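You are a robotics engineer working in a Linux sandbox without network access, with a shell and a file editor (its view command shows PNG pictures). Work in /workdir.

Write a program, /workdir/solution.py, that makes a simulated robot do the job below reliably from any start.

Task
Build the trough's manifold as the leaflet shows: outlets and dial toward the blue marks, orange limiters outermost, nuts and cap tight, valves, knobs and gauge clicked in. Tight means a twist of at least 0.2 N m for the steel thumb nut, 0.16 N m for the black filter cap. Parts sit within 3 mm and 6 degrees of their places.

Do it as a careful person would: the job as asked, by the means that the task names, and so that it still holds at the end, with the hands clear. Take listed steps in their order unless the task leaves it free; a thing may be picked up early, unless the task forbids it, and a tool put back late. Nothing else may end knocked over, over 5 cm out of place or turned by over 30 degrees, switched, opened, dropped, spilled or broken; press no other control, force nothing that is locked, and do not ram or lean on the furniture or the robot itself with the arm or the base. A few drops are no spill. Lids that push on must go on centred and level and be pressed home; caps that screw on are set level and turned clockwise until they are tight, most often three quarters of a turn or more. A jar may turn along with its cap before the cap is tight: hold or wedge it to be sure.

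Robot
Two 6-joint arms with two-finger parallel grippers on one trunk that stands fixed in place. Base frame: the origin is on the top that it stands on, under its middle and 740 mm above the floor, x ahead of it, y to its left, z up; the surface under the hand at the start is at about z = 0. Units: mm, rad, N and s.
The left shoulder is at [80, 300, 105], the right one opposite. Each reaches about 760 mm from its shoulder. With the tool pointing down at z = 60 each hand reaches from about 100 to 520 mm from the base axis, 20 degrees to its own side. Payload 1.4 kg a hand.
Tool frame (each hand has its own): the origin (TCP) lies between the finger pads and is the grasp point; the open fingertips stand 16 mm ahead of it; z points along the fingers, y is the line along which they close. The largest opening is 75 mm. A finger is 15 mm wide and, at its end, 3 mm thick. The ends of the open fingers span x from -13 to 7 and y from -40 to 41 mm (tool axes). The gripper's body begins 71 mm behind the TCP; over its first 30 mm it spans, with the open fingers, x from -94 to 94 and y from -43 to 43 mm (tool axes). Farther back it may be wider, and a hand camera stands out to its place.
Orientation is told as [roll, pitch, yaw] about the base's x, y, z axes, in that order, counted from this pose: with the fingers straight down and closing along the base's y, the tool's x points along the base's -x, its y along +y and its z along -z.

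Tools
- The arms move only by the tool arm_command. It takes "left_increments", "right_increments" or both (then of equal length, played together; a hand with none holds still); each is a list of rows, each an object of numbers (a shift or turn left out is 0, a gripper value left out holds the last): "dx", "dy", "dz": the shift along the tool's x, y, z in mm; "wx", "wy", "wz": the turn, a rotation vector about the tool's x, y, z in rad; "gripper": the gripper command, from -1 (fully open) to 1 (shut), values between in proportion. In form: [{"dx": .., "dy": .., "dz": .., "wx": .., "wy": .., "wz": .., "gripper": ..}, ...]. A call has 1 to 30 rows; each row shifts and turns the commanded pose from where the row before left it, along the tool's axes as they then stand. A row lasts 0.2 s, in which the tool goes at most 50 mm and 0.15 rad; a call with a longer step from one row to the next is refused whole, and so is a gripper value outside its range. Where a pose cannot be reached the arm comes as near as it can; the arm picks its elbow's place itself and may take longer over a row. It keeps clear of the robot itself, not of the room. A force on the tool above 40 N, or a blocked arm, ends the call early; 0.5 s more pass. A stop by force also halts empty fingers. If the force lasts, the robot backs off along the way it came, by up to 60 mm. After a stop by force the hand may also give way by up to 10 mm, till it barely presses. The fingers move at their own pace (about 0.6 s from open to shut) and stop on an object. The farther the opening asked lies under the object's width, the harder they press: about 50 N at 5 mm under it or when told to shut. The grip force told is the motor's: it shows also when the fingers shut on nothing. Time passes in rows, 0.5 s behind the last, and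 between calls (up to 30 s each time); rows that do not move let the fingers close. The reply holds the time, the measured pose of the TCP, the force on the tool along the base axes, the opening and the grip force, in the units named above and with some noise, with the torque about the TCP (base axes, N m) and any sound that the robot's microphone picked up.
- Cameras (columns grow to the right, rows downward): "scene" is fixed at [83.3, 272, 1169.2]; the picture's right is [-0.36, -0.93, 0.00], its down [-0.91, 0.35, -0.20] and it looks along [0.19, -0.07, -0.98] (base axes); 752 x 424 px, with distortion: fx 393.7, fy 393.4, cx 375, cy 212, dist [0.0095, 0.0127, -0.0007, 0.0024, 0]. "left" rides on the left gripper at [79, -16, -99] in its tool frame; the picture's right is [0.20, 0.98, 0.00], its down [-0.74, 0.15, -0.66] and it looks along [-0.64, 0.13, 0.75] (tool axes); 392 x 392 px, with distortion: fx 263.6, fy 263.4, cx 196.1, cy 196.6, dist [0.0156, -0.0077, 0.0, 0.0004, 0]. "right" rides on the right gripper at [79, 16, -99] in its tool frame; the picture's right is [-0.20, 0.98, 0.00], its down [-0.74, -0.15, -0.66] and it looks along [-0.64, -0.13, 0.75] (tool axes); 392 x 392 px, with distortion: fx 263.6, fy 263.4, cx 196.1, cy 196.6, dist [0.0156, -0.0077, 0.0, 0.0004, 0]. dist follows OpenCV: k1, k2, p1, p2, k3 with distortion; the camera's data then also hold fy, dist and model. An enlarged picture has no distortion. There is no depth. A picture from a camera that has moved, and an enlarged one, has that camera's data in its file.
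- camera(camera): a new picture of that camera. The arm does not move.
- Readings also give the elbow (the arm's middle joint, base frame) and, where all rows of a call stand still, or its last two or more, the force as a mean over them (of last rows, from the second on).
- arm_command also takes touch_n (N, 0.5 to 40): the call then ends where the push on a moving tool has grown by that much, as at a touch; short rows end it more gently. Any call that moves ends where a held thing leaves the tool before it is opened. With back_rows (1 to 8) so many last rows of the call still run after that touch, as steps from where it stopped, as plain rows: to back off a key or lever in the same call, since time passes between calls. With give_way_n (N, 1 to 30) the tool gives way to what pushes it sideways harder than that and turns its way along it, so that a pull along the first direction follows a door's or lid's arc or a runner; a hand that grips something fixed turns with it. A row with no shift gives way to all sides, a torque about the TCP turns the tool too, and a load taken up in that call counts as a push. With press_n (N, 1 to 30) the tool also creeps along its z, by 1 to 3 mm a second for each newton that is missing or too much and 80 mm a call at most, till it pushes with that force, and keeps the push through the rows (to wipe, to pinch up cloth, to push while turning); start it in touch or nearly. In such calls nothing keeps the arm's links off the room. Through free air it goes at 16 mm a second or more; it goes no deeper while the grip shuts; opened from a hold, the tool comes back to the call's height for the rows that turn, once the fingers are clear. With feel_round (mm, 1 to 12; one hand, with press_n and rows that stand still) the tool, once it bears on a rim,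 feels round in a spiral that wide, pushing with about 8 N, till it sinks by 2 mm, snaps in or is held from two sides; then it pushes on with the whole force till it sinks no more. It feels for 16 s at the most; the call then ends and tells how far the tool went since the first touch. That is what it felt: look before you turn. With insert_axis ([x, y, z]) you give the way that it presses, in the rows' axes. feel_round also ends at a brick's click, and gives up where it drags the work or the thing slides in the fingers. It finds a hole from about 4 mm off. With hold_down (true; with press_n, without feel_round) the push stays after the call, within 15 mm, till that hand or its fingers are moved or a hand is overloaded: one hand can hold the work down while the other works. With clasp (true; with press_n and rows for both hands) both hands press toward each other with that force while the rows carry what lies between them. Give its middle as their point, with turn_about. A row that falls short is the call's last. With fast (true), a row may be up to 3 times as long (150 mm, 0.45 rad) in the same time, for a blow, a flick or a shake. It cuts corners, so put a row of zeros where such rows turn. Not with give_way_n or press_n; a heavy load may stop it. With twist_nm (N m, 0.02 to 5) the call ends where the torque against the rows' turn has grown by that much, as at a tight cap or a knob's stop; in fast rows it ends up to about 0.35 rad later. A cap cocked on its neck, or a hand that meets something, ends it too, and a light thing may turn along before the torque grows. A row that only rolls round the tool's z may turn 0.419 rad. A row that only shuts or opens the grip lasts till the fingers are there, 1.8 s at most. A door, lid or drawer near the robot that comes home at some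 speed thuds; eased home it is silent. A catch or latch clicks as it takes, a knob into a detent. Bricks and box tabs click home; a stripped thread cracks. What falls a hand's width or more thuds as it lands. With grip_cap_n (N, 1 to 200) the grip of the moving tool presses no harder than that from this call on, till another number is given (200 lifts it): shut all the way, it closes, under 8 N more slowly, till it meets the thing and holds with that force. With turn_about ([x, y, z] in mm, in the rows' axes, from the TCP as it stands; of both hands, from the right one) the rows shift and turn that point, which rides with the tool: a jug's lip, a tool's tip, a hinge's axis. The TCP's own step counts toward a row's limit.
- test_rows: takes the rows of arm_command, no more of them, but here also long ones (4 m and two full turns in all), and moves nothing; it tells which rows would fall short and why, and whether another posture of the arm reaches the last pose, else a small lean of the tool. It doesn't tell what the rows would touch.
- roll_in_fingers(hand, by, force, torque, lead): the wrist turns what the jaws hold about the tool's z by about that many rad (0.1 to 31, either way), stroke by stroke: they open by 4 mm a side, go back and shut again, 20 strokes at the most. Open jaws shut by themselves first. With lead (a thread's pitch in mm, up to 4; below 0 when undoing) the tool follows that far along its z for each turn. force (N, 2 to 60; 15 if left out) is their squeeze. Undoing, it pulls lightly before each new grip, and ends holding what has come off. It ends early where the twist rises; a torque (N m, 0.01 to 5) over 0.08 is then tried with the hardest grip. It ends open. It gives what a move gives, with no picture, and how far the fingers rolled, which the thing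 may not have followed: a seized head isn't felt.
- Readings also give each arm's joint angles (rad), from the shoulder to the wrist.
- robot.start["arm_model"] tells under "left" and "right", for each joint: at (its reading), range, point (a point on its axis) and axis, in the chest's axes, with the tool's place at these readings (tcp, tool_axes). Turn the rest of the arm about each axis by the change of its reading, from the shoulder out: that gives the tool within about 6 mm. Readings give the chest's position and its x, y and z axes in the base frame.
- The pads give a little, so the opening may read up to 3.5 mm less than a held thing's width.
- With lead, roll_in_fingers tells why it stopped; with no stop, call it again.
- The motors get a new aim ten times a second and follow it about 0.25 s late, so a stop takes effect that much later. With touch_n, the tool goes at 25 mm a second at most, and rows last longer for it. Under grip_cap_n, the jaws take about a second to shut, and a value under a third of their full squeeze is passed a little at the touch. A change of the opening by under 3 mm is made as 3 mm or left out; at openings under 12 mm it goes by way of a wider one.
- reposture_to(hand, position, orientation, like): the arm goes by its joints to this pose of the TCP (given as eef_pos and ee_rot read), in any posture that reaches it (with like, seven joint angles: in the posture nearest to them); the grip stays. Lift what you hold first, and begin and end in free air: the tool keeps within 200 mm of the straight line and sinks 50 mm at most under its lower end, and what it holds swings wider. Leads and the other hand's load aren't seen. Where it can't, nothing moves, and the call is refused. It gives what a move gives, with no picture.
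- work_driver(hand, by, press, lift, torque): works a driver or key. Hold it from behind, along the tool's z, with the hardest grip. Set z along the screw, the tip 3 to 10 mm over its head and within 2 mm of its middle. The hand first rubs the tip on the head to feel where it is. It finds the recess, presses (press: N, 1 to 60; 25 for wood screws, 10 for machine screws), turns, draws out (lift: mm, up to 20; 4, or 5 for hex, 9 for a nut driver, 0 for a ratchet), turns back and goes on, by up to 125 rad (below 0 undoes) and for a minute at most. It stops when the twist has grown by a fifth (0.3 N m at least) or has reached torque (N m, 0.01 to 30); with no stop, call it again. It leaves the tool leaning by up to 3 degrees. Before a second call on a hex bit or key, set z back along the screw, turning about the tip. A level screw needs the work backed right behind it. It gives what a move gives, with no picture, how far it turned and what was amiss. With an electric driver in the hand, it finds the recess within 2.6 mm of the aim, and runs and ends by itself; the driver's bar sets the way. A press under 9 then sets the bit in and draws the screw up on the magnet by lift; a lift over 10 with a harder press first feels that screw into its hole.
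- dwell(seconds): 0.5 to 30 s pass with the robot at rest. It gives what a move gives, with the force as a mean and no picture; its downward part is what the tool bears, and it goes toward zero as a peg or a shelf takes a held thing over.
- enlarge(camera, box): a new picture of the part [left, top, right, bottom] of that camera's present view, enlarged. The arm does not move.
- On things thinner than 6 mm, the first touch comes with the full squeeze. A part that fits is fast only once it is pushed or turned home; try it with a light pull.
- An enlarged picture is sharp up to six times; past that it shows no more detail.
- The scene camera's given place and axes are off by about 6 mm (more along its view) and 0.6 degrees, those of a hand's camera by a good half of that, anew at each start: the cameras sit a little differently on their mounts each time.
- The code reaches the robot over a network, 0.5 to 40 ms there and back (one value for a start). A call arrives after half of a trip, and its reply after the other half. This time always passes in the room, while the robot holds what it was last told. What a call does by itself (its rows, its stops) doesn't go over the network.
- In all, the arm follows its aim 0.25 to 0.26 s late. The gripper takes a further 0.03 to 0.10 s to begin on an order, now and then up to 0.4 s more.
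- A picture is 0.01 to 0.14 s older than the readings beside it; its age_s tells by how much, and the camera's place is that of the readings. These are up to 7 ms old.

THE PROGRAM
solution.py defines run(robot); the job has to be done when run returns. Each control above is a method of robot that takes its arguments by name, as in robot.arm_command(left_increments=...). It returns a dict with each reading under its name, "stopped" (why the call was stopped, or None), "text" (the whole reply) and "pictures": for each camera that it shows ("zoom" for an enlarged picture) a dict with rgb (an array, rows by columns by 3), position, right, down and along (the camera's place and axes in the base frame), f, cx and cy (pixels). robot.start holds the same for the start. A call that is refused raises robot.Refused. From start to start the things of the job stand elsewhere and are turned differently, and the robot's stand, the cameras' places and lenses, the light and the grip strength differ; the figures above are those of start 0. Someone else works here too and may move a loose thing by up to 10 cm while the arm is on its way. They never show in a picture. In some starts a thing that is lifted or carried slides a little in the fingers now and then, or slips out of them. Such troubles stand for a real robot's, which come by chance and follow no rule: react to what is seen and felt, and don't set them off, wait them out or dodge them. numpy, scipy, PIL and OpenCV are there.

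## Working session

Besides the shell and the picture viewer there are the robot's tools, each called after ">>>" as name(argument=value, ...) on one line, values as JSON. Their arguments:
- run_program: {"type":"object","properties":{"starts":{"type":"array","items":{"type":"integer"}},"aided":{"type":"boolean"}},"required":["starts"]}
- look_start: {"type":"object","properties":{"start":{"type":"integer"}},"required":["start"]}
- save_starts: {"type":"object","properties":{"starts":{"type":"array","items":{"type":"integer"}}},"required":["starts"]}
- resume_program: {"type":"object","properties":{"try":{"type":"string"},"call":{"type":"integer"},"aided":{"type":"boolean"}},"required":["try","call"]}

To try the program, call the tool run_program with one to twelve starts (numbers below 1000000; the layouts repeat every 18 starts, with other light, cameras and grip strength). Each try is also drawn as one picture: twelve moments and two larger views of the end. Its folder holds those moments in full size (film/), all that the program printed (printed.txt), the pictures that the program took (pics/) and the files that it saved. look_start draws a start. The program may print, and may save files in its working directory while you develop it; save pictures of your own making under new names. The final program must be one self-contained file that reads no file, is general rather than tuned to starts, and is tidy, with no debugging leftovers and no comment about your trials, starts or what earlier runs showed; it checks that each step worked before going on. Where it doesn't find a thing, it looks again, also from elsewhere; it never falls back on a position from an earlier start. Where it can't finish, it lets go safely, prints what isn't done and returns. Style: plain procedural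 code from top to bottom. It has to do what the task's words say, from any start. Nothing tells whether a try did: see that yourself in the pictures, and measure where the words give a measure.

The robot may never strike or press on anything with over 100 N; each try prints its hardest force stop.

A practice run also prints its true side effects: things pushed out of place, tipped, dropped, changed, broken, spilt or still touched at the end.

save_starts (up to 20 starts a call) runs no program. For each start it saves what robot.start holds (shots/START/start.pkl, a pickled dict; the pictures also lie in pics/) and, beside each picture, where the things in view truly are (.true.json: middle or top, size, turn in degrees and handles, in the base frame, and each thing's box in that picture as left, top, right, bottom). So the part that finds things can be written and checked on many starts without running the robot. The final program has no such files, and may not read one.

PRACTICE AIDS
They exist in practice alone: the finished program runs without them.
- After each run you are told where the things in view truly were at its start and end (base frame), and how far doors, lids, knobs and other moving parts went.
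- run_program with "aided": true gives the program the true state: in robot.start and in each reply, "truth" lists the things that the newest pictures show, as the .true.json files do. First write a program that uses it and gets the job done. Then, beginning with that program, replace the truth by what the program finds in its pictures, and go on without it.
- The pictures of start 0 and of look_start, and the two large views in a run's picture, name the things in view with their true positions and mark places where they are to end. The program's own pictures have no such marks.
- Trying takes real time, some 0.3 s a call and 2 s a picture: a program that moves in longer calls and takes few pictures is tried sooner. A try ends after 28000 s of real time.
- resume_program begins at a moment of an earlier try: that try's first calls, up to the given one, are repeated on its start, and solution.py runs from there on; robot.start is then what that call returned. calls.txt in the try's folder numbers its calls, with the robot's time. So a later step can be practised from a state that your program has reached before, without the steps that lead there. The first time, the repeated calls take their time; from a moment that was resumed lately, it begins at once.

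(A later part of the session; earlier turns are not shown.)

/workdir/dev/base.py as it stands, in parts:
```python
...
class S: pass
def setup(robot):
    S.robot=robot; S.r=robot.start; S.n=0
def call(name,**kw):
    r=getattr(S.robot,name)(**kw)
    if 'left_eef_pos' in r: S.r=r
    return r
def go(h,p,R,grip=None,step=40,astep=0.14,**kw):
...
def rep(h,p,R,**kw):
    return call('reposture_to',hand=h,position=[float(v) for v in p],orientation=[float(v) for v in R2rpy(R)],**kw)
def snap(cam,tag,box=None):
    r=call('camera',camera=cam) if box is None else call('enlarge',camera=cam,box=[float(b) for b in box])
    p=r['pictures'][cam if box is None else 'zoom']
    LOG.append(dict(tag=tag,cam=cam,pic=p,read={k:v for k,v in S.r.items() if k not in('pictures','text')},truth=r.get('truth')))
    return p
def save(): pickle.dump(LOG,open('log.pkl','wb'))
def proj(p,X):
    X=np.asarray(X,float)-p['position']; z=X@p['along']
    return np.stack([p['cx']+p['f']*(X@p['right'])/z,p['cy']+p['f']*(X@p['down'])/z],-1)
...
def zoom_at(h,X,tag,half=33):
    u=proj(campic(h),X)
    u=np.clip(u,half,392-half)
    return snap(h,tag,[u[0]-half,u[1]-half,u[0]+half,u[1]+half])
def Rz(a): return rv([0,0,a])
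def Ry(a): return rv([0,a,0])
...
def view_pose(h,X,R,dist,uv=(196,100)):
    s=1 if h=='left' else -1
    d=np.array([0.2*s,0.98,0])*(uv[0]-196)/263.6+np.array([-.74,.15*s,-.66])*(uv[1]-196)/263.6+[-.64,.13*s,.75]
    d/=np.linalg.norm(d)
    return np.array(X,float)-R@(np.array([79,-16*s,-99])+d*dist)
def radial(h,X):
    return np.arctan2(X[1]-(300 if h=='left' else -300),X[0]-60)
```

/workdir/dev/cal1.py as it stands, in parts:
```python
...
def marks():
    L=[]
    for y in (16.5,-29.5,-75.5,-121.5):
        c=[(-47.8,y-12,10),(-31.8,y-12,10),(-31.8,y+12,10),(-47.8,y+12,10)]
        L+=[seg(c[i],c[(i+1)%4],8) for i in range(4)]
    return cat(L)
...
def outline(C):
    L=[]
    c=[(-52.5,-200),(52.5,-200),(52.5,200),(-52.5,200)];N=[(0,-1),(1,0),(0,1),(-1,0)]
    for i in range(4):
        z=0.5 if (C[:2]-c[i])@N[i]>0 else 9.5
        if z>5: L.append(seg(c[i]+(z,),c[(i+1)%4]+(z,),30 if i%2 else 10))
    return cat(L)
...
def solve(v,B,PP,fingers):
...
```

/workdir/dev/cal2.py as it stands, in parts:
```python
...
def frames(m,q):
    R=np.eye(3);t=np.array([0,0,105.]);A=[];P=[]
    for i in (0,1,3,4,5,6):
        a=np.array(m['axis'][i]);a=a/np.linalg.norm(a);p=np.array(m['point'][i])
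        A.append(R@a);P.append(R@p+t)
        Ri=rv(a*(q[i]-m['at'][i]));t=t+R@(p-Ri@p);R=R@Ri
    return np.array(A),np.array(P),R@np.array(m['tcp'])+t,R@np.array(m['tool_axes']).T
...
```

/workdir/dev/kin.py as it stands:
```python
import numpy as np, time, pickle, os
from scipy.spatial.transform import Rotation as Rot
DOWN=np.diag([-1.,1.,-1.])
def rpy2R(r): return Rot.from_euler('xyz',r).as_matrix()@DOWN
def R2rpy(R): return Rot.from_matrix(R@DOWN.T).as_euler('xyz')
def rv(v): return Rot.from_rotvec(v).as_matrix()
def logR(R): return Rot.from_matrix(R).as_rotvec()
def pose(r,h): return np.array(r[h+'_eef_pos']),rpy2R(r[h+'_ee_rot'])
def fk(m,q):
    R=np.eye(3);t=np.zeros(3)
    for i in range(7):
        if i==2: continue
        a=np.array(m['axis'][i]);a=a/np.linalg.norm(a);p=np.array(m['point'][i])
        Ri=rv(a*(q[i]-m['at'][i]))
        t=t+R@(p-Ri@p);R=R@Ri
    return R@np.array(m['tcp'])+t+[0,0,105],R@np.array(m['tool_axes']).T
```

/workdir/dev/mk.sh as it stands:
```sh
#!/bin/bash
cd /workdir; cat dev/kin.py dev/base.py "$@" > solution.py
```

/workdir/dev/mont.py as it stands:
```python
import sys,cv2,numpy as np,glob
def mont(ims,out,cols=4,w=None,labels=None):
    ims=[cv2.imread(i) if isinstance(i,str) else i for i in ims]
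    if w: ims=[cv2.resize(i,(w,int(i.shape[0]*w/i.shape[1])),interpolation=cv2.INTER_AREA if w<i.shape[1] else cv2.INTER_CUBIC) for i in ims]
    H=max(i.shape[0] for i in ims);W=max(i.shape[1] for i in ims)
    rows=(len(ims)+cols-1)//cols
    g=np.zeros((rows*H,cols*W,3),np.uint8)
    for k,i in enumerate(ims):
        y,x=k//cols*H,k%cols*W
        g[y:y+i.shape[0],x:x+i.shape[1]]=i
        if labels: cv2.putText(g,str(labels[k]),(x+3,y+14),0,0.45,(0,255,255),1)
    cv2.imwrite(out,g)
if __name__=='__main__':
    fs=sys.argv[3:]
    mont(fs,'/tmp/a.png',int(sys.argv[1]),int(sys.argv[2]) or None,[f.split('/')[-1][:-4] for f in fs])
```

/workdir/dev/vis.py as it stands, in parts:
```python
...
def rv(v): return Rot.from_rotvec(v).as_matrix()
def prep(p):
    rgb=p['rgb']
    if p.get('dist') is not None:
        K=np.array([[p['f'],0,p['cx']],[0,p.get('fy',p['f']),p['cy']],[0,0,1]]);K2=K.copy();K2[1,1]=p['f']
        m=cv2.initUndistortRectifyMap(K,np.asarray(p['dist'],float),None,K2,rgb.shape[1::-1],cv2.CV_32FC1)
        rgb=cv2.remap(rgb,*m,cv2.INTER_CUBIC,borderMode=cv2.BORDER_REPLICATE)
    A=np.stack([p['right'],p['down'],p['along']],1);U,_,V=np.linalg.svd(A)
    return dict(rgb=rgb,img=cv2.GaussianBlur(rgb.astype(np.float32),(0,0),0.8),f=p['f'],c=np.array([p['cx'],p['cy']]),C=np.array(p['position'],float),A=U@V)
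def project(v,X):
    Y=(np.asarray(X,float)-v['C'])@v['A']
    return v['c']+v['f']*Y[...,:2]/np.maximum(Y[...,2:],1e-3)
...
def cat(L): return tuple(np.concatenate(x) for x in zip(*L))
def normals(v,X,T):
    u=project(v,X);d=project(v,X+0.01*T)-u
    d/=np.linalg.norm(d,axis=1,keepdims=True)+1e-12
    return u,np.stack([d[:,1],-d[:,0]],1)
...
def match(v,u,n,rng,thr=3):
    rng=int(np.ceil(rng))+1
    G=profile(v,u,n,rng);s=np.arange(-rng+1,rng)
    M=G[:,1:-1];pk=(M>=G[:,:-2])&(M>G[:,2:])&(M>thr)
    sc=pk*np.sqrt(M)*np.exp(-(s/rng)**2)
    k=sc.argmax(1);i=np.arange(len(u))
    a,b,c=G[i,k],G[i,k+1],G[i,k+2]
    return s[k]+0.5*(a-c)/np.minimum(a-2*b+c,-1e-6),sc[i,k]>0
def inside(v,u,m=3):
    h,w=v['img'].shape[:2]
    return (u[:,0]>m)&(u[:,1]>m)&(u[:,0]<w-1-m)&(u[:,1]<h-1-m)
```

```bash
cd /workdir; cat > dev/cal4.py <<'E'
import pickle,sys,numpy as np,cv2
sys.path.insert(0,'/workdir/dev')
from vis import *
from kin import *
from cal2 import frames
from cal1 import marks,outline,pipe
from scipy.optimize import least_squares
np.set_printoptions(precision=2,suppress=True,linewidth=200)
def torques(A,P,p,R):
    pts=[(P[1]+P[2])/2,(P[2]+P[3])/2,P[4],p-R[:,2]*110];ms=[1.4,1.0,0.7,0.8];first=[1,2,3,5]
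    t=np.zeros(6)
    for x,m_,f in zip(pts,ms,first):
        for j in range(f+1): t[j]+=A[j]@np.cross((x-P[j])/1000,[0,0,-9.81*m_])
    return t
for st in (2,20,38,7,25):
    h='left' if st%18==2 else 'right'
    m=pickle.load(open(f'/workdir/runs/008_start{st}/model.pkl','rb'))[h]
    L=pickle.load(open(f'/workdir/runs/008_start{st}/log.pkl','rb'))
    O=pickle.load(open(f'/tmp/cal{st}.pkl','rb'))
    B=np.array([327,260,0.]) if h=='left' else np.array([277,10,0.])
    D=[];qp=None
    for l,o in zip(L,O):
        q=np.array(l['read'][h+'_joint angles']);A,P,p,R=frames(m,q)
        sg=np.zeros(6) if qp is None else np.sign((q-qp)[[0,1,3,4,5,6]]);qp=q
        if o and l['tag']=='c':
            k=o['X'][:,2]<12
            D.append(dict(o,v=prep(l['pic']),X=o['X'][k],tg=o['tg'][k],nn=o['nn'][k],Ax=A,P=P,R=R,tq=torques(A,P,p,R),sg=sg))
    sig=np.r_[[30]*6,[10]*4,[3]*3,[6]*3,3,3,1,3]
    def cam(d,x):
        dq=x[:6].copy();dq[1:5]+=x[6:10]*d['tq'][1:5];dq[0]-=x[19]*d['sg'][0];dq/=1000
        C=d['C0']+d['R']@x[10:13];Ac=rv(d['R']@x[13:16]/1000)@d['A0']
        for j in range(5,-1,-1):
            Q=rv(d['Ax'][j]*dq[j]);C=d['P'][j]+Q@(C-d['P'][j]);Ac=Q@Ac
        return dict(C=C-x[16:19],A=Ac,f=d['f'],c=d['c'])
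    def f(x): return np.concatenate([((project(cam(d,x),d['X'])-d['tg'])*d['nn']).sum(1) for d in D]+[x/sig])
    x=np.zeros(len(sig));x=least_squares(f,x,x_scale=sig,loss='soft_l1').x
    for rng in (4,3,2):
        for d in D:
            w=dict(d['v'],**cam(d,x));X,T=cat([marks(),outline(w['C']-B)]);X=X+B
            u,nn=normals(w,X,T);ok=inside(w,u)&(u[:,1]<140)|((u[:,0]>125)&(u[:,0]<255)&(u[:,1]>3)&(u[:,1]<300));X,u,nn=X[ok],u[ok],nn[ok]
            s,ok=match(w,u,nn,rng);d['X'],d['tg'],d['nn']=X[ok],(u+s[:,None]*nn)[ok],nn[ok]
        r=least_squares(f,x,x_scale=sig,loss='cauchy',f_scale=0.7);x=r.x
    C=np.sqrt(np.diag(np.linalg.inv(r.jac.T@r.jac)))
    print(st,'res',np.percentile(abs(r.fun),[50,75,90]),'\n off',x[:6],'comp',x[6:10],'mount',x[10:16],'board',x[16:19],'play',x[19:],'\n sd',C)
    pickle.dump(x,open(f'/tmp/x{st}.pkl','wb'))
print(np.std([d['tq'] for d in D],0),np.mean([d['tq'] for d in D],0))
E
time python3 dev/cal4.py
```

```text
2 res [0.36 0.71 1.02] 
 off [ -7.51  -3.47 -22.94  38.32 -33.56 -23.12] comp [0.57 3.17 2.02 8.63] mount [-7.19 -0.23  5.16  2.06 -0.58  0.63] board [-7.54 -3.03  5.99] play [1.85] 
 sd [0.5  0.95 3.15 1.28 0.12 6.02 0.1  0.41 0.67 1.05 0.17 0.71 0.2  0.42 0.51 6.02 0.13 0.13 0.38 0.11]
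20 res [0.39 0.72 1.02] 
 off [ -5.14  -3.61 -12.1   34.63 -32.95 -18.2 ] comp [0.44 1.83 2.65 4.84] mount [ 2.89  2.61 -2.62  2.5  -5.03  0.09] board [-9.53 -2.23  5.49] play [1.74] 
 sd [0.53 1.02 3.42 1.35 0.13 6.   0.11 0.44 0.72 1.07 0.16 0.76 0.21 0.46 0.52 5.98 0.14 0.13 0.4  0.12]
38 res [0.35 0.68 0.99] 
 off [ -5.7   -4.14 -19.91  38.23 -33.15 -19.54] comp [0.54 2.7  1.46 5.97] mount [ 1.   -1.2  -6.63 -5.36 -1.57  1.06] board [-8.73 -1.78  6.36] play [1.85] 
 sd [0.51 0.98 3.36 1.34 0.13 6.49 0.11 0.43 0.69 1.05 0.18 0.81 0.2  0.44 0.51 6.48 0.13 0.13 0.39 0.11]
7 res [0.46 0.79 1.08] 
 off [ -4.32   4.48  -6.18  22.32 -21.59  70.1 ] comp [0.39 1.59 4.   7.65] mount [-3.46  3.3   1.99  3.22 -3.46  0.42] board [-7.63  4.32  2.62] play [1.97] 
 sd [0.55 1.24 3.2  1.16 0.19 6.09 0.09 0.39 0.62 1.12 0.19 0.74 0.24 0.41 0.49 6.08 0.21 0.17 0.36 0.11]
25 res [0.46 0.77 1.07] 
 off [ -4.68   2.35   3.74  18.03 -21.37  67.67] comp [ 0.66  0.57  6.45 11.27] mount [ 0.98  2.91 -2.28  5.72  2.75 -0.43] board [-8.04  4.32  1.68] play [1.92] 
 sd [0.57 1.27 3.4  1.21 0.2  6.09 0.1  0.41 0.67 1.23 0.19 0.77 0.26 0.43 0.53 6.08 0.22 0.18 0.37 0.11]
[0.   1.99 0.33 0.31 0.21 0.11] [ 0.    2.82  5.26  0.49  0.06 -0.04]
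real	0m20.922s
user	0m32.773s
sys	0m0.428s
```

```bash
cd /workdir
cat >> dev/kin.py <<'E'
JI=[0,1,3,4,5,6]
def frames(m,q):
    R=np.eye(3);t=np.array([0,0,105.]);A=[];P=[]
    for i in JI:
        a=np.array(m['axis'][i]);a=a/np.linalg.norm(a);p=np.array(m['point'][i])
        A.append(R@a);P.append(R@p+t)
        Ri=rv(a*(q[i]-m['at'][i]));t=t+R@(p-Ri@p);R=R@Ri
    U,_,V=np.linalg.svd(R@np.array(m['tool_axes']).T)
    return np.array(A),np.array(P),R@np.array(m['tcp'])+t,U@V
def jac(m,q):
    A,P,p,R=frames(m,q);return np.r_[np.cross(A,p-P).T,A.T]
def ik(m,p,R,q):
    q=np.array(q,float)
    for _ in range(8):
        A,P,p0,R0=frames(m,q)
        q[JI]+=np.linalg.solve(np.r_[np.cross(A,p-P).T,A.T],np.r_[p-p0,logR(R@R0.T)])
    return q
E
cat > dev/e1.py <<'E'
def run(robot):
    setup(robot)
    rng=np.random.default_rng(2);out=[]
    go('right',[330,-330,170],Ry(-0.2)@DOWN)
    H=['left','right'];M=robot.start['arm_model']
    for p0,R0 in [([330,300,110],DOWN),([470,200,130],Rz(-0.3)@Ry(-0.3)@DOWN),([220,150,130],Rz(-0.7)@DOWN)]:
        cur={};qc={};q0={}
        for h in H:
            p=np.array(p0,float)*([1,1,1] if h=='left' else [1,-1,1]);R=R0 if h=='left' else rpy2R(R2rpy(R0)*[1,1,-1])
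            if h=='right': p[2]+=40
            rep(h,p,R);cur[h]=(p,R);q0[h]=qc[h]=ik(M[h],p,R,S.r[h+'_joint angles'])
        for k in range(40):
            kw={}
            for h in H:
                if k%10==0: q=qc[h]
                elif k<20:
                    q=q0[h].copy();q[JI]+=rng.choice([-1,1],6)*rng.uniform(0.0,0.035,6)
                else:
                    q=qc[h].copy();q[JI]+=(1 if k<27 or k>36 else -1)*0.003
                p,R=frames(M[h],q)[2:];d=cur[h][1].T@(p-cur[h][0]);w=logR(cur[h][1].T@R)
                kw[h+'_increments']=[dict(zip(['dx','dy','dz','wx','wy','wz'],map(float,np.r_[d,w])))]+([{}]*4 if k%10==0 else [])
                cur[h]=(p,R);qc[h]=q
            r=call('arm_command',**kw)
            out.append((k,dict(qc),{a:b for a,b in r.items() if a!='pictures'}))
    pickle.dump((M,out),open('servo.pkl','wb'))
E
dev/mk.sh dev/e1.py
```

```text
(no output)
```

>>> run_program(starts=[6])

```text
start 6: the program crashed; ended at 6 s after 7 calls; force stops 0; side effects: none; picture: runs/009_start6/film.png
truly, at the start (base frame, mm): brass manifold pipe middle [480.0, 67.0, 27.0], turned -91.0 degrees; mesh filter middle [503.0, 302.0, 20.0], turned -4.0 degrees; orange flow limiter middle [181.0, 3.0, 9.0], turned 117.0 degrees; green flow limiter middle [503.0, -393.0, 9.0], turned -151.0 degrees; green flow limiter middle [549.0, -246.0, 9.0], turned -33.0 degrees; orange flow limiter middle [170.0, -317.0, 9.0], turned 97.0 degrees; steel thumb nut middle [242.0, 439.0, 11.0], turned -22.0 degrees; steel thumb nut middle [258.0, 324.0, 11.0], turned 119.0 degrees; black filter cap middle [142.0, 216.0, 14.0], turned 66.0 degrees; white valve head middle [495.0, -343.0, 12.0], turned -68.0 degrees; blue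 valve knob middle [222.0, 80.0, 8.0], turned -41.0 degrees; white valve head middle [220.0, -362.0, 12.0], turned -22.0 degrees; blue valve knob middle [237.0, -149.0, 8.0], turned 84.0 degrees; white valve head middle [239.0, -254.0, 12.0], turned 57.0 degrees; blue valve knob middle [114.0, -47.0, 8.0], turned 11.0 degrees; white valve head middle [482.0, -232.0, 12.0], turned 171.0 degrees
truly, at the end (base frame, mm): brass manifold pipe middle [480.0, 67.0, 27.0], turned -91.0 degrees; mesh filter middle [503.0, 302.0, 20.0], turned -4.0 degrees; orange flow limiter middle [181.0, 3.0, 9.0], turned 117.0 degrees; green flow limiter middle [503.0, -393.0, 9.0], turned -151.0 degrees; green flow limiter middle [549.0, -246.0, 9.0], turned -33.0 degrees; orange flow limiter middle [170.0, -317.0, 9.0], turned 97.0 degrees; steel thumb nut middle [242.0, 439.0, 11.0], turned -22.0 degrees; steel thumb nut middle [258.0, 324.0, 11.0], turned 119.0 degrees; black filter cap middle [142.0, 216.0, 14.0], turned 66.0 degrees; white valve head middle [495.0, -343.0, 12.0], turned -68.0 degrees; blue valve knob middle [222.0, 80.0, 8.0], turned -41.0 degrees; white valve head middle [220.0, -362.0, 12.0], turned -22.0 degrees; blue valve knob middle [237.0, -149.0, 8.0], turned 84.0 degrees; white valve head middle [239.0, -254.0, 12.0], turned 57.0 degrees; blue valve knob middle [114.0, -47.0, 8.0], turned 11.0 degrees; white valve head middle [482.0, -232.0, 12.0], turned 171.0 degrees
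Traceback (most recent call last):
  File "solution.py", line 106, in run
    r=call('arm_command',**kw)
  File "solution.py", line 40, in call
    r=getattr(S.robot,name)(**kw)
Refused: row 1 steps farther than a row can; nothing moved
```

```bash
cd /workdir; cat > /tmp/m.py <<'E'
import pickle,sys,glob
sys.path.insert(0,'dev')
from kin import *
np.set_printoptions(precision=1,suppress=True,linewidth=200,sign=' ',floatmode='fixed')
M,out=pickle.load(open(sorted(glob.glob('runs/*/servo.pkl'))[-1],'rb'))
h='left';qp=None
for k,qc,r in out[:40]+out[40:50]+out[80:90]:
    q=ik(M[h],*pose(r,h),r[h+'_joint angles'])
    J=jac(M[h],q);J[:3]/=1000
    tau=J.T@np.r_[r[h+'_contact_force'],r[h+'_ft_torque']]
    f=lambda a:' '.join('%5.1f'%v for v in a)
    print('%2d'%k,'moved',f(0*q[JI] if qp is None else 1000*(q-qp)[JI]),'| cmd-q',f(1000*(qc[h]-q)[JI]),'| tau',' '.join('%5.2f'%v for v in tau));qp=q
E
python3 /tmp/m.py
```

```text
Traceback (most recent call last):
  File "/tmp/m.py", line 5, in <module>
    M,out=pickle.load(open(sorted(glob.glob('runs/*/servo.pkl'))[-1],'rb'))
                           ~~~~~~~~~~~~~~~~~~~~~~~~~~~~~~~~~~~~~^^^^
IndexError: list index out of range
```

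```bash
cd /workdir; sed -i 's/rng.uniform(0.0,0.035,6)/rng.uniform(0.0,0.022,6)/' dev/e1.py; dev/mk.sh dev/e1.py
```

```text
(no output)
```

>>> run_program(starts=[6])

```text
start 6: the program ran to its end; ended at 106 s after 127 calls; force stops 0; side effects: none; picture: runs/010_start6/film.png
truly, at the start (base frame, mm): brass manifold pipe middle [480.0, 67.0, 27.0], turned -91.0 degrees; mesh filter middle [503.0, 302.0, 20.0], turned -4.0 degrees; orange flow limiter middle [181.0, 3.0, 9.0], turned 117.0 degrees; green flow limiter middle [503.0, -393.0, 9.0], turned -151.0 degrees; green flow limiter middle [549.0, -246.0, 9.0], turned -33.0 degrees; orange flow limiter middle [170.0, -317.0, 9.0], turned 97.0 degrees; steel thumb nut middle [242.0, 439.0, 11.0], turned -22.0 degrees; steel thumb nut middle [258.0, 324.0, 11.0], turned 119.0 degrees; black filter cap middle [142.0, 216.0, 14.0], turned 66.0 degrees; white valve head middle [495.0, -343.0, 12.0], turned -68.0 degrees; blue valve knob middle [222.0, 80.0, 8.0], turned -41.0 degrees; white valve head middle [220.0, -362.0, 12.0], turned -22.0 degrees; blue valve knob middle [237.0, -149.0, 8.0], turned 84.0 degrees; white valve head middle [239.0, -254.0, 12.0], turned 57.0 degrees; blue valve knob middle [114.0, -47.0, 8.0], turned 11.0 degrees; white valve head middle [482.0, -232.0, 12.0], turned 171.0 degrees
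truly, at the end (base frame, mm): brass manifold pipe middle [480.0, 67.0, 27.0], turned -91.0 degrees; mesh filter middle [503.0, 302.0, 20.0], turned -4.0 degrees; orange flow limiter middle [181.0, 3.0, 9.0], turned 117.0 degrees; green flow limiter middle [503.0, -393.0, 9.0], turned -151.0 degrees; green flow limiter middle [549.0, -246.0, 9.0], turned -33.0 degrees; orange flow limiter middle [170.0, -317.0, 9.0], turned 97.0 degrees; steel thumb nut middle [242.0, 439.0, 11.0], turned -22.0 degrees; steel thumb nut middle [258.0, 324.0, 11.0], turned 119.0 degrees; black filter cap middle [142.0, 216.0, 14.0], turned 66.0 degrees; white valve head middle [495.0, -343.0, 12.0], turned -68.0 degrees; blue valve knob middle [222.0, 80.0, 8.0], turned -41.0 degrees; white valve head middle [220.0, -362.0, 12.0], turned -22.0 degrees; blue valve knob middle [237.0, -149.0, 8.0], turned 84.0 degrees; white valve head middle [239.0, -254.0, 12.0], turned 57.0 degrees; blue valve knob middle [114.0, -47.0, 8.0], turned 11.0 degrees; white valve head middle [482.0, -232.0, 12.0], turned 171.0 degrees
```

```bash
cd /workdir; python3 /tmp/m.py
```

```text
 0 moved   0.0   0.0   0.0   0.0   0.0   0.0 | cmd-q  -1.9 -12.4  10.2 -12.8   9.1  -3.9 | tau  0.24 -0.09 -0.75 -0.48 -0.19  0.07
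 1 moved   1.0  -9.9  -2.3  -2.9   3.1   1.0 | cmd-q  -0.9 -15.7  -3.6 -14.0   4.8   1.1 | tau  0.02  0.55  0.23 -0.29 -0.07 -0.02
 2 moved  -9.3 -10.2  -0.9 -11.8 -10.1  -7.3 | cmd-q  -4.8 -11.9  -3.7  -5.1  -4.3  -7.9 | tau  0.31  0.10 -0.23 -0.29 -0.19  0.10
 3 moved  13.2   6.9  21.9  13.1   1.9  10.2 | cmd-q   2.8  20.5   5.0   7.0   3.2   7.4 | tau -0.29 -0.35 -0.24  0.11  0.22 -0.11
 4 moved -17.1  -1.0  -1.5  -2.5   9.0   2.9 | cmd-q  -6.6  -7.2  -2.7  -4.9   9.1   2.5 | tau  0.14  0.09 -0.56 -0.52 -0.10 -0.01
 5 moved  16.4   7.7   2.5  -0.1  10.1  -6.6 | cmd-q   5.0  15.4 -14.5   6.5   7.3  -3.2 | tau -0.16  0.07  0.85  0.64  0.05  0.07
 6 moved  -4.4   4.8 -14.4  -7.4  -2.9  -0.4 | cmd-q  -0.6  -2.1  -3.2 -12.8  -2.1  -7.0 | tau -0.12  0.58  1.62  0.91  0.09 -0.01
 7 moved   2.9   0.7  10.0  10.2   8.3 -15.1 | cmd-q  -0.5  -1.3   9.6   8.4   8.8  -6.0 | tau -0.18  0.04  0.31  0.18  0.03 -0.01
 8 moved   1.9  -0.2   4.0  -0.6  -3.8  26.8 | cmd-q   2.5  10.3   4.2  10.4  -5.6   4.0 | tau -0.11 -0.32 -0.24  0.01  0.12 -0.08
 9 moved -19.0  -1.9 -17.7 -21.5  -6.6 -26.0 | cmd-q  -5.4 -11.9 -12.6 -10.1  -5.3  -3.5 | tau  0.44  0.46  0.88  0.42 -0.27  0.13
10 moved   0.1  -0.3  -1.1  -2.6   2.0   0.1 | cmd-q  -5.6 -11.6 -11.6  -7.5  -7.2  -3.7 | tau  0.07  0.36  0.23 -0.10  0.04 -0.00
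11 moved  31.3 -15.7  23.3  -3.7  -3.8  12.3 | cmd-q   2.3  -9.0   2.6  -4.5  -3.9   3.9 | tau  0.20 -0.07 -0.22 -0.13 -0.09  0.02
12 moved -15.6  -0.4 -11.2  24.6   2.0 -14.6 | cmd-q  -7.6   8.5 -20.7  13.5   0.3  -4.6 | tau  0.07  0.56  1.22  0.58 -0.05  0.03
13 moved   3.5  -0.8  -1.2  -8.0  -7.1  10.5 | cmd-q  -1.4  -2.4  -9.1  -3.8  -3.4   6.2 | tau -0.16 -0.10  0.21  0.29  0.09 -0.06
14 moved  -8.2   3.3   0.7  10.3 -11.9 -15.2 | cmd-q  -2.0  14.1 -15.1  11.8  -2.3  -4.3 | tau  0.31  0.08  0.90  0.73 -0.13  0.10
15 moved   4.6  -1.2  -0.9   2.1  -0.0   1.6 | cmd-q   2.2  -5.8   8.4   2.4  -1.6   8.0 | tau  0.10  0.04 -0.36 -0.39 -0.01  0.02
16 moved   2.9   3.3  -8.5  -7.2  20.8   5.9 | cmd-q   3.1   8.4  -8.7  -6.2   4.4   2.8 | tau -0.30  0.56  1.63  0.97  0.19 -0.04
17 moved -16.2  -1.8  -1.3  -2.9  -4.9  10.8 | cmd-q  -8.3  -3.4  -9.9  -3.2  -8.5   4.7 | tau  0.18  0.05  0.05  0.05 -0.08  0.04
18 moved   4.5   1.3  -1.0   0.7   1.0  -1.5 | cmd-q  -1.3 -13.0   7.4 -12.9  -3.2  -3.1 | tau  0.28 -0.00 -0.57 -0.49 -0.18  0.03
19 moved  10.9  -0.7   0.9   4.9  14.1  10.9 | cmd-q   1.5  -6.3  -7.0   4.5   1.9   0.4 | tau -0.06  0.33  0.09 -0.26  0.02 -0.03
20 moved  -0.2   0.4  -0.8   0.4  -1.0  -0.2 | cmd-q   1.7  -6.7  -6.2   4.1   2.9   0.6 | tau -0.12  0.13  0.24  0.11  0.05 -0.04
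21 moved   1.5   0.8  -0.9   0.1   1.0   1.5 | cmd-q   3.2  -4.5  -2.3   6.9   4.9   2.1 | tau  0.11  0.13 -0.34 -0.44 -0.05 -0.02
22 moved   1.8  -0.0   0.1   7.0   0.9   1.8 | cmd-q   4.4  -1.4   0.7   2.9   6.9   3.3 | tau -0.29  0.09 -0.42 -0.50  0.23 -0.12
23 moved   3.8   1.0  -0.2   2.3   2.9   3.8 | cmd-q   3.6   0.6   3.8   3.6   7.0   2.5 | tau -0.15 -0.14 -0.64 -0.46  0.10 -0.07
24 moved   2.1   0.4   0.7   0.9   3.0   1.1 | cmd-q   4.5   3.2   6.1   5.7   7.0   4.4 | tau  0.17  0.02  0.70  0.54 -0.10  0.05
25 moved   7.6  -0.2   0.7   1.8   5.9   5.6 | cmd-q  -0.1   6.4   8.4   6.9   4.1   1.8 | tau  0.16 -0.27 -0.34 -0.11 -0.07 -0.01
26 moved  -2.2   0.4   4.3   2.1  -3.1  -2.2 | cmd-q   5.1   9.0   7.1   7.8  10.3   7.0 | tau -0.09 -0.10 -0.04 -0.02  0.04 -0.00
27 moved  -0.6   0.6   1.1  -0.7  -0.0  -0.6 | cmd-q   2.7   5.3   3.0   5.5   7.3   4.6 | tau -0.11 -0.13  0.36  0.43  0.07 -0.04
28 moved   1.1   0.8  -0.9   0.2   2.0   1.1 | cmd-q  -1.3   1.5   0.9   2.3   2.3   0.6 | tau -0.18  0.27  0.30  0.02  0.08 -0.04
29 moved  -3.5  -2.0   0.7  -0.8  -0.9  -0.5 | cmd-q  -0.8   0.5  -2.8   0.1   0.2  -1.9 | tau -0.15  0.34  0.81  0.40  0.08 -0.00
30 moved  -0.0   0.4  -0.8   0.5   0.0  -0.0 | cmd-q  -0.8   0.1  -1.9  -0.4   0.2  -1.9 | tau -0.00 -0.04  0.24  0.20 -0.04  0.04
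31 moved  -0.9  -0.2  -1.2  -1.7  -0.9  -0.9 | cmd-q  -2.9  -2.7  -3.8  -1.7  -1.8  -4.0 | tau -0.13 -0.21 -0.46 -0.22  0.05  0.00
32 moved  -2.1   0.3  -1.2   0.8  -1.0  -0.1 | cmd-q  -3.8  -6.0  -5.6  -5.5  -3.8  -6.9 | tau  0.10  0.44  0.39 -0.04 -0.07  0.03
33 moved  -0.6  -1.6  -1.8  -5.6   0.2  -0.6 | cmd-q  -6.2  -7.5  -6.8  -2.9  -7.0  -9.3 | tau  0.24 -0.19 -1.06 -0.71 -0.15  0.07
34 moved  -3.2   0.6  -1.2   2.5  -0.0  -1.2 | cmd-q  -6.0 -11.1  -8.6  -8.4 -10.0 -11.1 | tau  0.14  0.33  0.45  0.12 -0.07  0.05
35 moved  -6.3  -2.6  -1.5  -8.1  -6.8  -8.3 | cmd-q  -2.8 -11.5 -10.1  -3.3  -6.2  -5.9 | tau  0.13  0.01 -0.51 -0.43 -0.05  0.06
36 moved  -2.6  -2.5  -4.6  -2.0  -4.9  -0.6 | cmd-q  -3.2 -12.0  -8.5  -4.3  -4.2  -8.3 | tau -0.01 -0.22 -0.92 -0.57 -0.00  0.08
37 moved   0.2   1.1   0.6   2.3   1.9  -2.8 | cmd-q  -0.4 -10.1  -6.1  -3.6  -3.2  -2.5 | tau -0.04  0.08 -0.10 -0.19  0.05 -0.02
38 moved   3.2   0.0  -1.2  -0.9  -1.0   1.2 | cmd-q  -0.6  -7.1  -2.0   0.3   0.8  -0.7 | tau  0.15  0.15 -0.11 -0.23 -0.12  0.01
39 moved   0.9  -2.0   2.6   1.3  -0.0  -1.1 | cmd-q   1.5  -2.1  -1.6   1.9   3.8   3.4 | tau  0.29 -0.14 -0.05  0.05 -0.20 -0.01
 0 moved 229.8 317.4 -494.7 -121.6 -22.5 -61.5 | cmd-q   3.1  15.0 -11.7   8.0  -5.9  -4.9 | tau -0.30  0.60  1.27  0.95  0.19 -0.01
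 1 moved  17.1   0.9 -19.1  -0.8   1.9  11.8 | cmd-q   2.9  -0.4 -11.2  -5.7  -2.8   1.0 | tau -0.57  0.84  1.19  0.75  0.23 -0.07
 2 moved -11.0   0.8   3.8   6.0 -13.2  -2.0 | cmd-q  -5.9   0.0   6.7   9.5  -2.6  -1.0 | tau -0.04  0.09  0.51  0.43 -0.03  0.06
 3 moved   7.0   8.0  18.4 -12.2  -4.9   4.6 | cmd-q   3.5  19.6   0.2  -1.4  -9.1   1.0 | tau -0.07 -0.64 -0.79 -0.39  0.06 -0.08
 4 moved   0.7   0.6 -10.0  15.7  -2.5  -9.0 | cmd-q   3.0   4.5  -9.1  -0.3  -7.2  -5.1 | tau -0.12  0.33 -0.27 -0.48  0.05  0.03
 5 moved  -5.6  13.7 -16.9  -4.4  11.1   1.5 | cmd-q   1.5   7.3  -1.5 -11.4   4.0   0.0 | tau  0.45  1.03  2.36  1.87 -0.19  0.14
 6 moved  -2.7  -0.4  21.7  -2.0  -3.9  -2.9 | cmd-q  -8.2  -2.5   0.9   0.9  -4.4  -5.6 | tau  0.04  0.35  0.59  0.37 -0.00  0.00
 7 moved -13.3   0.4  10.4  18.8   9.7  -3.6 | cmd-q  -5.8   9.3  -1.7   3.3   5.7  -6.3 | tau  0.57  0.02  0.45  0.45 -0.29  0.08
 8 moved  17.6   2.5 -10.4 -25.3   1.4  -5.6 | cmd-q   8.7   4.7 -15.7  -5.6   2.7  -4.1 | tau -0.54  0.15  1.11  1.13  0.16  0.01
 9 moved  -6.6  -1.9 -14.6   8.7 -20.6  -3.3 | cmd-q  -0.6  10.1 -14.6   7.4  -5.2  -5.4 | tau  0.31  1.27  1.98  1.27 -0.10  0.08
 0 moved 503.6 -517.7 642.1 178.7  26.1 111.7 | cmd-q   2.2 -11.0  11.8  -5.4   7.2  -4.8 | tau -0.06 -0.02 -0.75 -0.56  0.01 -0.04
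 1 moved  -4.3   2.4  24.3   0.1  -4.5   4.7 | cmd-q   2.9   7.1   6.1  -2.3  -0.8   2.1 | tau  0.01  0.05  0.72  0.48  0.04 -0.04
 2 moved  -4.1   0.3  -0.3 -19.8   4.1  -2.1 | cmd-q  -3.2  -8.9 -11.1  -6.8   3.5  -2.1 | tau  0.08  0.28  0.33 -0.00 -0.07  0.03
 3 moved  21.1 -11.5 -24.9  -1.5   2.0   3.1 | cmd-q   1.6 -13.9  -9.3  -5.8   0.9  -4.8 | tau -0.22  0.24  0.23  0.01  0.19 -0.04
 4 moved  -7.2  -5.2   1.5   2.2  10.0  -3.2 | cmd-q  -5.6 -11.1   1.9  -3.3   6.8  -2.2 | tau -0.02 -0.05 -0.60 -0.46 -0.04  0.03
 5 moved  -3.0  -1.2   3.4  11.1 -21.0 -20.9 | cmd-q  -3.7  10.7  10.6   8.3  -3.8  -5.6 | tau  0.29 -0.23 -0.28  0.02 -0.22  0.11
 6 moved  10.3   7.8  13.9  -0.7   0.3   3.4 | cmd-q   3.4   4.9  11.6  -2.8   1.6  -3.2 | tau -0.24 -0.32 -0.63 -0.12  0.17 -0.03
 7 moved -23.5  -3.3   7.3  -1.1  -2.1  -2.5 | cmd-q  -4.5  -2.0   7.2  -8.6  -2.5   0.7 | tau  0.05  0.16  0.43  0.20 -0.00 -0.03
 8 moved  10.8   3.3 -14.5  -7.3  14.6   5.8 | cmd-q   5.0   2.1  -9.9  -7.6   6.6   3.2 | tau -0.35  0.04 -0.24 -0.22  0.26 -0.05
 9 moved   3.4   9.6  -2.5  13.6  -7.7  -6.6 | cmd-q   6.6   7.7 -11.0   6.2  -4.2  -1.4 | tau -0.15  0.14  0.31  0.11  0.17 -0.02
```

```bash
cd /workdir; cat > dev/e1.py <<'E'
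def run(robot):
    setup(robot)
    rng=np.random.default_rng(int(robot.start['left_eef_pos'][0]*10));out=[]
    go('right',[330,-330,170],Ry(-0.2)@DOWN)
    H=['left','right'];M=robot.start['arm_model']
    D=np.array([7,16,15,12,9,8])/1000
    def dec(a,n,e=0.0,hold=1): return [v for i in range(n) for v in [(-1)**i*(a+(e-a)*i/max(1,n-1))]*hold]+[0]
    pats={'none':[0],'1.0x6':dec(1,6,.3),'1.5x6':dec(1.5,6,.4),'1.5x12':dec(1.5,12,.3),'2.5x12':dec(2.5,12,.4),'1.2x6h':dec(1.2,6,.3,2),'const1':dec(1,10,1),'const1.5':dec(1.5,10,1.5),'const.7':dec(.7,10,.7)}
    for p0,R0 in [([330,300,110],DOWN),([380,120,110],Rz(-0.3)@DOWN)]:
        cur={};qc={};q0={}
        for h in H:
            p=np.array(p0,float)*([1,1,1] if h=='left' else [1,-1,1]);R=R0 if h=='left' else rpy2R(R2rpy(R0)*[1,1,-1])
            rep(h,p,R);cur[h]=(p,R);q0[h]=qc[h]=ik(M[h],p,R,S.r[h+'_joint angles'])
        def play(Q):
            kw={}
            for h in H:
                rows=[]
                for q in Q[h]:
                    p,R=frames(M[h],q)[2:];d=cur[h][1].T@(p-cur[h][0]);w=logR(cur[h][1].T@R)
                    rows.append(dict(zip(['dx','dy','dz','wx','wy','wz'],map(float,np.r_[d,w]))));cur[h]=(p,R);qc[h]=q
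                kw[h+'_increments']=rows
            return call('arm_command',**kw)
        def add(q,d):
            q=q.copy();q[JI]+=d;return q
        for k in range(5):
            for nm,pt in pats.items():
                sg=np.array([1,1,-1,1,1,1])
                Q={}
                for h in H:
                    d=rng.choice([-1,1],6)*0.025
                    Q[h]=[add(q0[h],d),add(q0[h],d),q0[h]]+[add(q0[h],a*D*sg) for a in pt]
                r=play(Q)
                out.append((nm,dict(qc),{a:b for a,b in r.items() if a!='pictures'}))
    pickle.dump((M,out),open('servo.pkl','wb'))
E
dev/mk.sh dev/e1.py
cat > /tmp/m.py <<'E'
import pickle,sys,glob
sys.path.insert(0,'dev')
from kin import *
M,out=pickle.load(open(sorted(glob.glob('runs/*/servo.pkl'))[-1],'rb'))
f=lambda a:' '.join('%5.1f'%v for v in a)
for h in M:
  for nm in dict.fromkeys(o[0] for o in out):
    E=[]
    for k,qc,r in out:
        if k!=nm: continue
        q=ik(M[h],*pose(r,h),r[h+'_joint angles']);p,R=frames(M[h],qc[h])[2:]
        E.append(np.r_[1000*(qc[h]-q)[JI],R.T@(pose(r,h)[0]-p)])
    E=np.array(E);n=len(E)//2;sd=np.sqrt((E[:n].var(0,ddof=1)+E[n:].var(0,ddof=1))/2)
    print(h[0],'%-9s'%nm,f(E.mean(0)),'| sd',f(sd))
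E
```

```text
(no output)
```

>>> run_program(starts=[6])

```text
start 6: the program ran to its end; ended at 282 s after 95 calls; force stops 0; side effects: none; picture: runs/011_start6/film.png
truly, at the start (base frame, mm): brass manifold pipe middle [480.0, 67.0, 27.0], turned -91.0 degrees; mesh filter middle [503.0, 302.0, 20.0], turned -4.0 degrees; orange flow limiter middle [181.0, 3.0, 9.0], turned 117.0 degrees; green flow limiter middle [503.0, -393.0, 9.0], turned -151.0 degrees; green flow limiter middle [549.0, -246.0, 9.0], turned -33.0 degrees; orange flow limiter middle [170.0, -317.0, 9.0], turned 97.0 degrees; steel thumb nut middle [242.0, 439.0, 11.0], turned -22.0 degrees; steel thumb nut middle [258.0, 324.0, 11.0], turned 119.0 degrees; black filter cap middle [142.0, 216.0, 14.0], turned 66.0 degrees; white valve head middle [495.0, -343.0, 12.0], turned -68.0 degrees; blue valve knob middle [222.0, 80.0, 8.0], turned -41.0 degrees; white valve head middle [220.0, -362.0, 12.0], turned -22.0 degrees; blue valve knob middle [237.0, -149.0, 8.0], turned 84.0 degrees; white valve head middle [239.0, -254.0, 12.0], turned 57.0 degrees; blue valve knob middle [114.0, -47.0, 8.0], turned 11.0 degrees; white valve head middle [482.0, -232.0, 12.0], turned 171.0 degrees
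truly, at the end (base frame, mm): brass manifold pipe middle [480.0, 67.0, 27.0], turned -91.0 degrees; mesh filter middle [503.0, 302.0, 20.0], turned -4.0 degrees; orange flow limiter middle [181.0, 3.0, 9.0], turned 117.0 degrees; green flow limiter middle [503.0, -393.0, 9.0], turned -151.0 degrees; green flow limiter middle [549.0, -246.0, 9.0], turned -33.0 degrees; orange flow limiter middle [170.0, -317.0, 9.0], turned 97.0 degrees; steel thumb nut middle [242.0, 439.0, 11.0], turned -22.0 degrees; steel thumb nut middle [258.0, 324.0, 11.0], turned 119.0 degrees; black filter cap middle [142.0, 216.0, 14.0], turned 66.0 degrees; white valve head middle [495.0, -343.0, 12.0], turned -68.0 degrees; blue valve knob middle [222.0, 80.0, 8.0], turned -41.0 degrees; white valve head middle [220.0, -362.0, 12.0], turned -22.0 degrees; white valve head middle [239.0, -254.0, 12.0], turned 57.0 degrees; blue valve knob middle [114.0, -47.0, 8.0], turned 11.0 degrees; white valve head middle [482.0, -232.0, 12.0], turned 171.0 degrees; blue valve knob middle [303.0, -314.0, 8.0], turned -97.0 degrees
```

```bash
cd /workdir; python3 /tmp/m.py
```

```text
l none        1.2   2.4   4.2  -5.1  -2.5   1.7   0.4   0.7  -2.1 | sd   5.2   7.9   5.8   5.5   6.7   6.4   1.4   1.3   2.5
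l 1.0x6       1.3   1.0   0.4  -2.8  -0.4   1.3   0.6   0.6  -0.6 | sd   2.9   5.0   2.9   2.5   3.1   2.4   0.8   0.9   1.4
l 1.5x6       1.1   0.4  -1.8  -1.4  -1.0   3.0   0.8   0.7   0.1 | sd   1.4   3.5   2.7   3.9   2.1   2.7   0.8   0.7   1.1
l 1.5x12      1.3   0.7  -1.4  -2.4  -0.7   2.1   0.9   0.7   0.0 | sd   1.9   2.2   3.0   2.8   0.7   2.8   0.4   0.6   1.0
l 2.5x12      2.1   0.2  -1.6  -2.4  -0.4   3.5   0.9   0.9   0.2 | sd   1.5   2.9   2.0   2.0   1.1   2.3   0.6   0.4   0.9
l 1.2x6h      2.0  -0.1  -2.2  -1.7  -1.4   2.4   0.9   1.0   0.5 | sd   2.0   2.8   6.5   4.2   1.5   2.5   0.8   0.6   1.6
l const1      2.9   1.7  -1.9  -1.8  -0.6   2.4   0.8   1.2  -0.2 | sd   1.4   4.4   3.7   2.7   2.5   2.5   0.6   0.7   1.2
l const1.5    3.3   4.7  -7.9   0.7   1.5   4.9   1.7   1.1   0.3 | sd   2.8   1.4   4.5   4.4   2.3   3.1   0.4   0.7   1.1
l const.7     2.2  -0.4  -0.0  -4.3  -0.1   3.3   1.0   0.9  -0.1 | sd   2.4   5.5   2.5   3.6   2.0   1.8   0.4   0.9   1.3
r none       -1.4  -2.6   0.4  -4.5   1.4  -0.9   1.1   0.5   0.5 | sd   4.2   9.4  10.1   8.6   7.4   6.4   2.4   1.9   3.9
r 1.0x6       0.4  -3.2   1.7  -4.7  -2.9   2.9   0.7  -0.7   0.4 | sd   3.0   7.7   4.2   4.4   3.1   2.5   0.6   1.0   2.7
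r 1.5x6       0.9  -2.7   2.7  -3.7  -2.1   1.4   0.2  -0.7   0.0 | sd   2.2   4.0   4.6   3.9   2.1   3.4   0.4   0.9   1.4
r 1.5x12      0.9  -1.1   0.5  -2.3  -2.3   0.6   0.4  -0.7   0.1 | sd   1.7   3.6   4.4   3.6   0.9   1.8   0.7   0.6   0.5
r 2.5x12      2.0  -1.2   2.5  -4.1  -0.6   3.0   0.4  -0.8  -0.3 | sd   1.0   1.5   4.6   2.7   1.4   2.5   0.7   0.5   0.9
r 1.2x6h      2.1  -3.0   2.7  -4.1  -1.0   3.8   0.3  -1.0   0.2 | sd   1.9   4.9   3.7   3.3   1.5   3.5   0.5   0.6   1.4
r const1      1.4  -1.9  -1.3  -1.5   0.4   2.4   0.6  -0.5   0.7 | sd   2.3   3.8   2.6   1.6   2.1   2.7   0.6   1.0   1.2
r const1.5    2.4   0.7  -2.3  -2.2   1.2   5.4   1.1  -0.8   0.3 | sd   1.0   3.0   5.2   3.3   1.3   2.2   0.7   0.5   1.0
r const.7     3.2  -1.4   3.7  -4.6  -0.9   2.3   0.2  -1.2  -0.5 | sd   2.5   5.8   4.6   3.9   1.5   2.0   0.9   0.8   1.9
```

```bash
cd /workdir
cat > dev/e1.py <<'E'
def run(robot):
    setup(robot)
    go('right',[330,-330,170],Ry(-0.2)@DOWN)
    go('left',[250,500,170],Rz(0.85)@Ry(-0.2)@DOWN)
    def views(h,nm,X,dist=140,half=48):
        for pit,yaw in ((0.05,0),(-0.45,0.9),(-0.3,-0.9)):
            R=Rz(radial(h,X)+yaw)@Ry(pit)@DOWN
            p=view_pose(h,X,R,dist,(196,70))
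            if p[2]<62: p=view_pose(h,X,R,dist+(62-p[2])*1.5,(196,70))
            try:
                rep(h,p+[0,0,40],R);go(h,p,R)
            except robot.Refused as e:
                print(nm,pit,e); continue
            call('dwell',seconds=0.5)
            zoom_at(h,X,nm,half if nm!='gauge' else 70)
            go(h,p+[0,0,50],R)
    views('left','gauge',[337,433,11]);views('left','nut',[262,434,11]);views('left','valve',[173,155,12]+np.zeros(3))
    rep('left',[330,300,170],Ry(-0.2)@DOWN)
    views('right','valve',[224,-84,12]);views('right','knob',[277,-193,8]);views('right','lim',[242,-281,9],half=33)
    for R in (DOWN,Rz(1.0)@DOWN,Rz(-0.6)@DOWN):
        go('right',[260,-260,110],R);go('right',[260,-260,110],R,grip=-1);call('dwell',seconds=0.5)
        p=snap('scene','s');u=proj(p,[260,-260,150]);snap('scene','f',[u[0]-150,u[1]-85,u[0]+150,u[1]+85])
        u=proj(p,[260,-260,110]);snap('scene','f',[u[0]-80,u[1]-45,u[0]+80,u[1]+45])
    for g in (-1,0,0.5,1):
        call('arm_command',right_increments=[{'gripper':g}]*4);snap('right','g',[100,90,300,290]);print(S.r['right_grip_width'])
    save()
E
dev/mk.sh dev/e1.py
```

```text
(no output)
```

>>> run_program(starts=[8])

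```text
start 8: the program ran to its end; ended at 94 s after 119 calls; force stops 0; side effects: none; picture: runs/012_start8/film.png
truly, at the start (base frame, mm): brass manifold pipe middle [464.0, 183.0, 27.0], turned -96.0 degrees; orange flow limiter middle [591.0, -204.0, 9.0], turned 85.0 degrees; green flow limiter middle [242.0, -281.0, 9.0], turned 80.0 degrees; green flow limiter middle [491.0, -97.0, 9.0], turned -77.0 degrees; orange flow limiter middle [484.0, -219.0, 9.0], turned 118.0 degrees; steel thumb nut middle [262.0, 434.0, 11.0], turned -35.0 degrees; steel thumb nut middle [405.0, 522.0, 11.0], turned -112.0 degrees; black filter cap middle [390.0, 617.0, 14.0], turned 147.0 degrees; white valve head middle [74.0, -102.0, 12.0], turned -139.0 degrees; blue valve knob middle [203.0, -214.0, 8.0], turned -56.0 degrees; white valve head middle [661.0, -171.0, 12.0], turned 21.0 degrees; white valve head middle [173.0, 155.0, 12.0], turned -126.0 degrees; blue valve knob middle [483.0, -46.0, 8.0], turned 157.0 degrees; white valve head middle [224.0, -84.0, 12.0], turned -47.0 degrees; blue valve knob middle [277.0, -193.0, 8.0], turned 174.0 degrees; pressure gauge middle [337.0, 433.0, 11.0], turned -171.0 degrees
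truly, at the end (base frame, mm): brass manifold pipe middle [464.0, 183.0, 27.0], turned -96.0 degrees; mesh filter middle [487.0, 411.0, 20.0], turned -8.0 degrees; orange flow limiter middle [591.0, -204.0, 9.0], turned 85.0 degrees; green flow limiter middle [310.0, -303.0, 9.0], turned 74.0 degrees; green flow limiter middle [491.0, -97.0, 9.0], turned -77.0 degrees; orange flow limiter middle [484.0, -219.0, 9.0], turned 118.0 degrees; steel thumb nut middle [262.0, 434.0, 11.0], turned -35.0 degrees; steel thumb nut middle [405.0, 522.0, 11.0], turned -112.0 degrees; black filter cap middle [390.0, 617.0, 14.0], turned 147.0 degrees; white valve head middle [74.0, -102.0, 12.0], turned -139.0 degrees; blue valve knob middle [203.0, -214.0, 8.0], turned -56.0 degrees; white valve head middle [661.0, -171.0, 12.0], turned 21.0 degrees; blue valve knob middle [224.0, -15.0, 8.0], turned -90.0 degrees; white valve head middle [224.0, -84.0, 12.0], turned -47.0 degrees; blue valve knob middle [277.0, -193.0, 8.0], turned 174.0 degrees; pressure gauge middle [337.0, 433.0, 11.0], turned -171.0 degrees
74.9
37.9
19.0
0.0
```

```bash
cd /workdir; cat > /tmp/m.py <<'E'
import pickle,sys,glob,cv2
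sys.path.insert(0,'dev')
from mont import mont
L=pickle.load(open(sorted(glob.glob('runs/*/log.pkl'))[-1],'rb'))
Z=[l for l in L if l['tag'] not in 'sfg']
mont([l['pic']['rgb'][::-1,::-1,::-1].copy() for l in Z],'/tmp/a.png',5,320,labels=[l['tag']+str(i) for i,l in enumerate(Z)])
mont([l['pic']['rgb'][:,:,::-1].copy() for l in L if l['tag']=='f'],'/tmp/b.png',2)
mont([l['pic']['rgb'][:,:,::-1].copy() for l in L if l['tag']=='g'],'/tmp/c.png',4)
E
python3 /tmp/m.py
```

```text
(no output)
```

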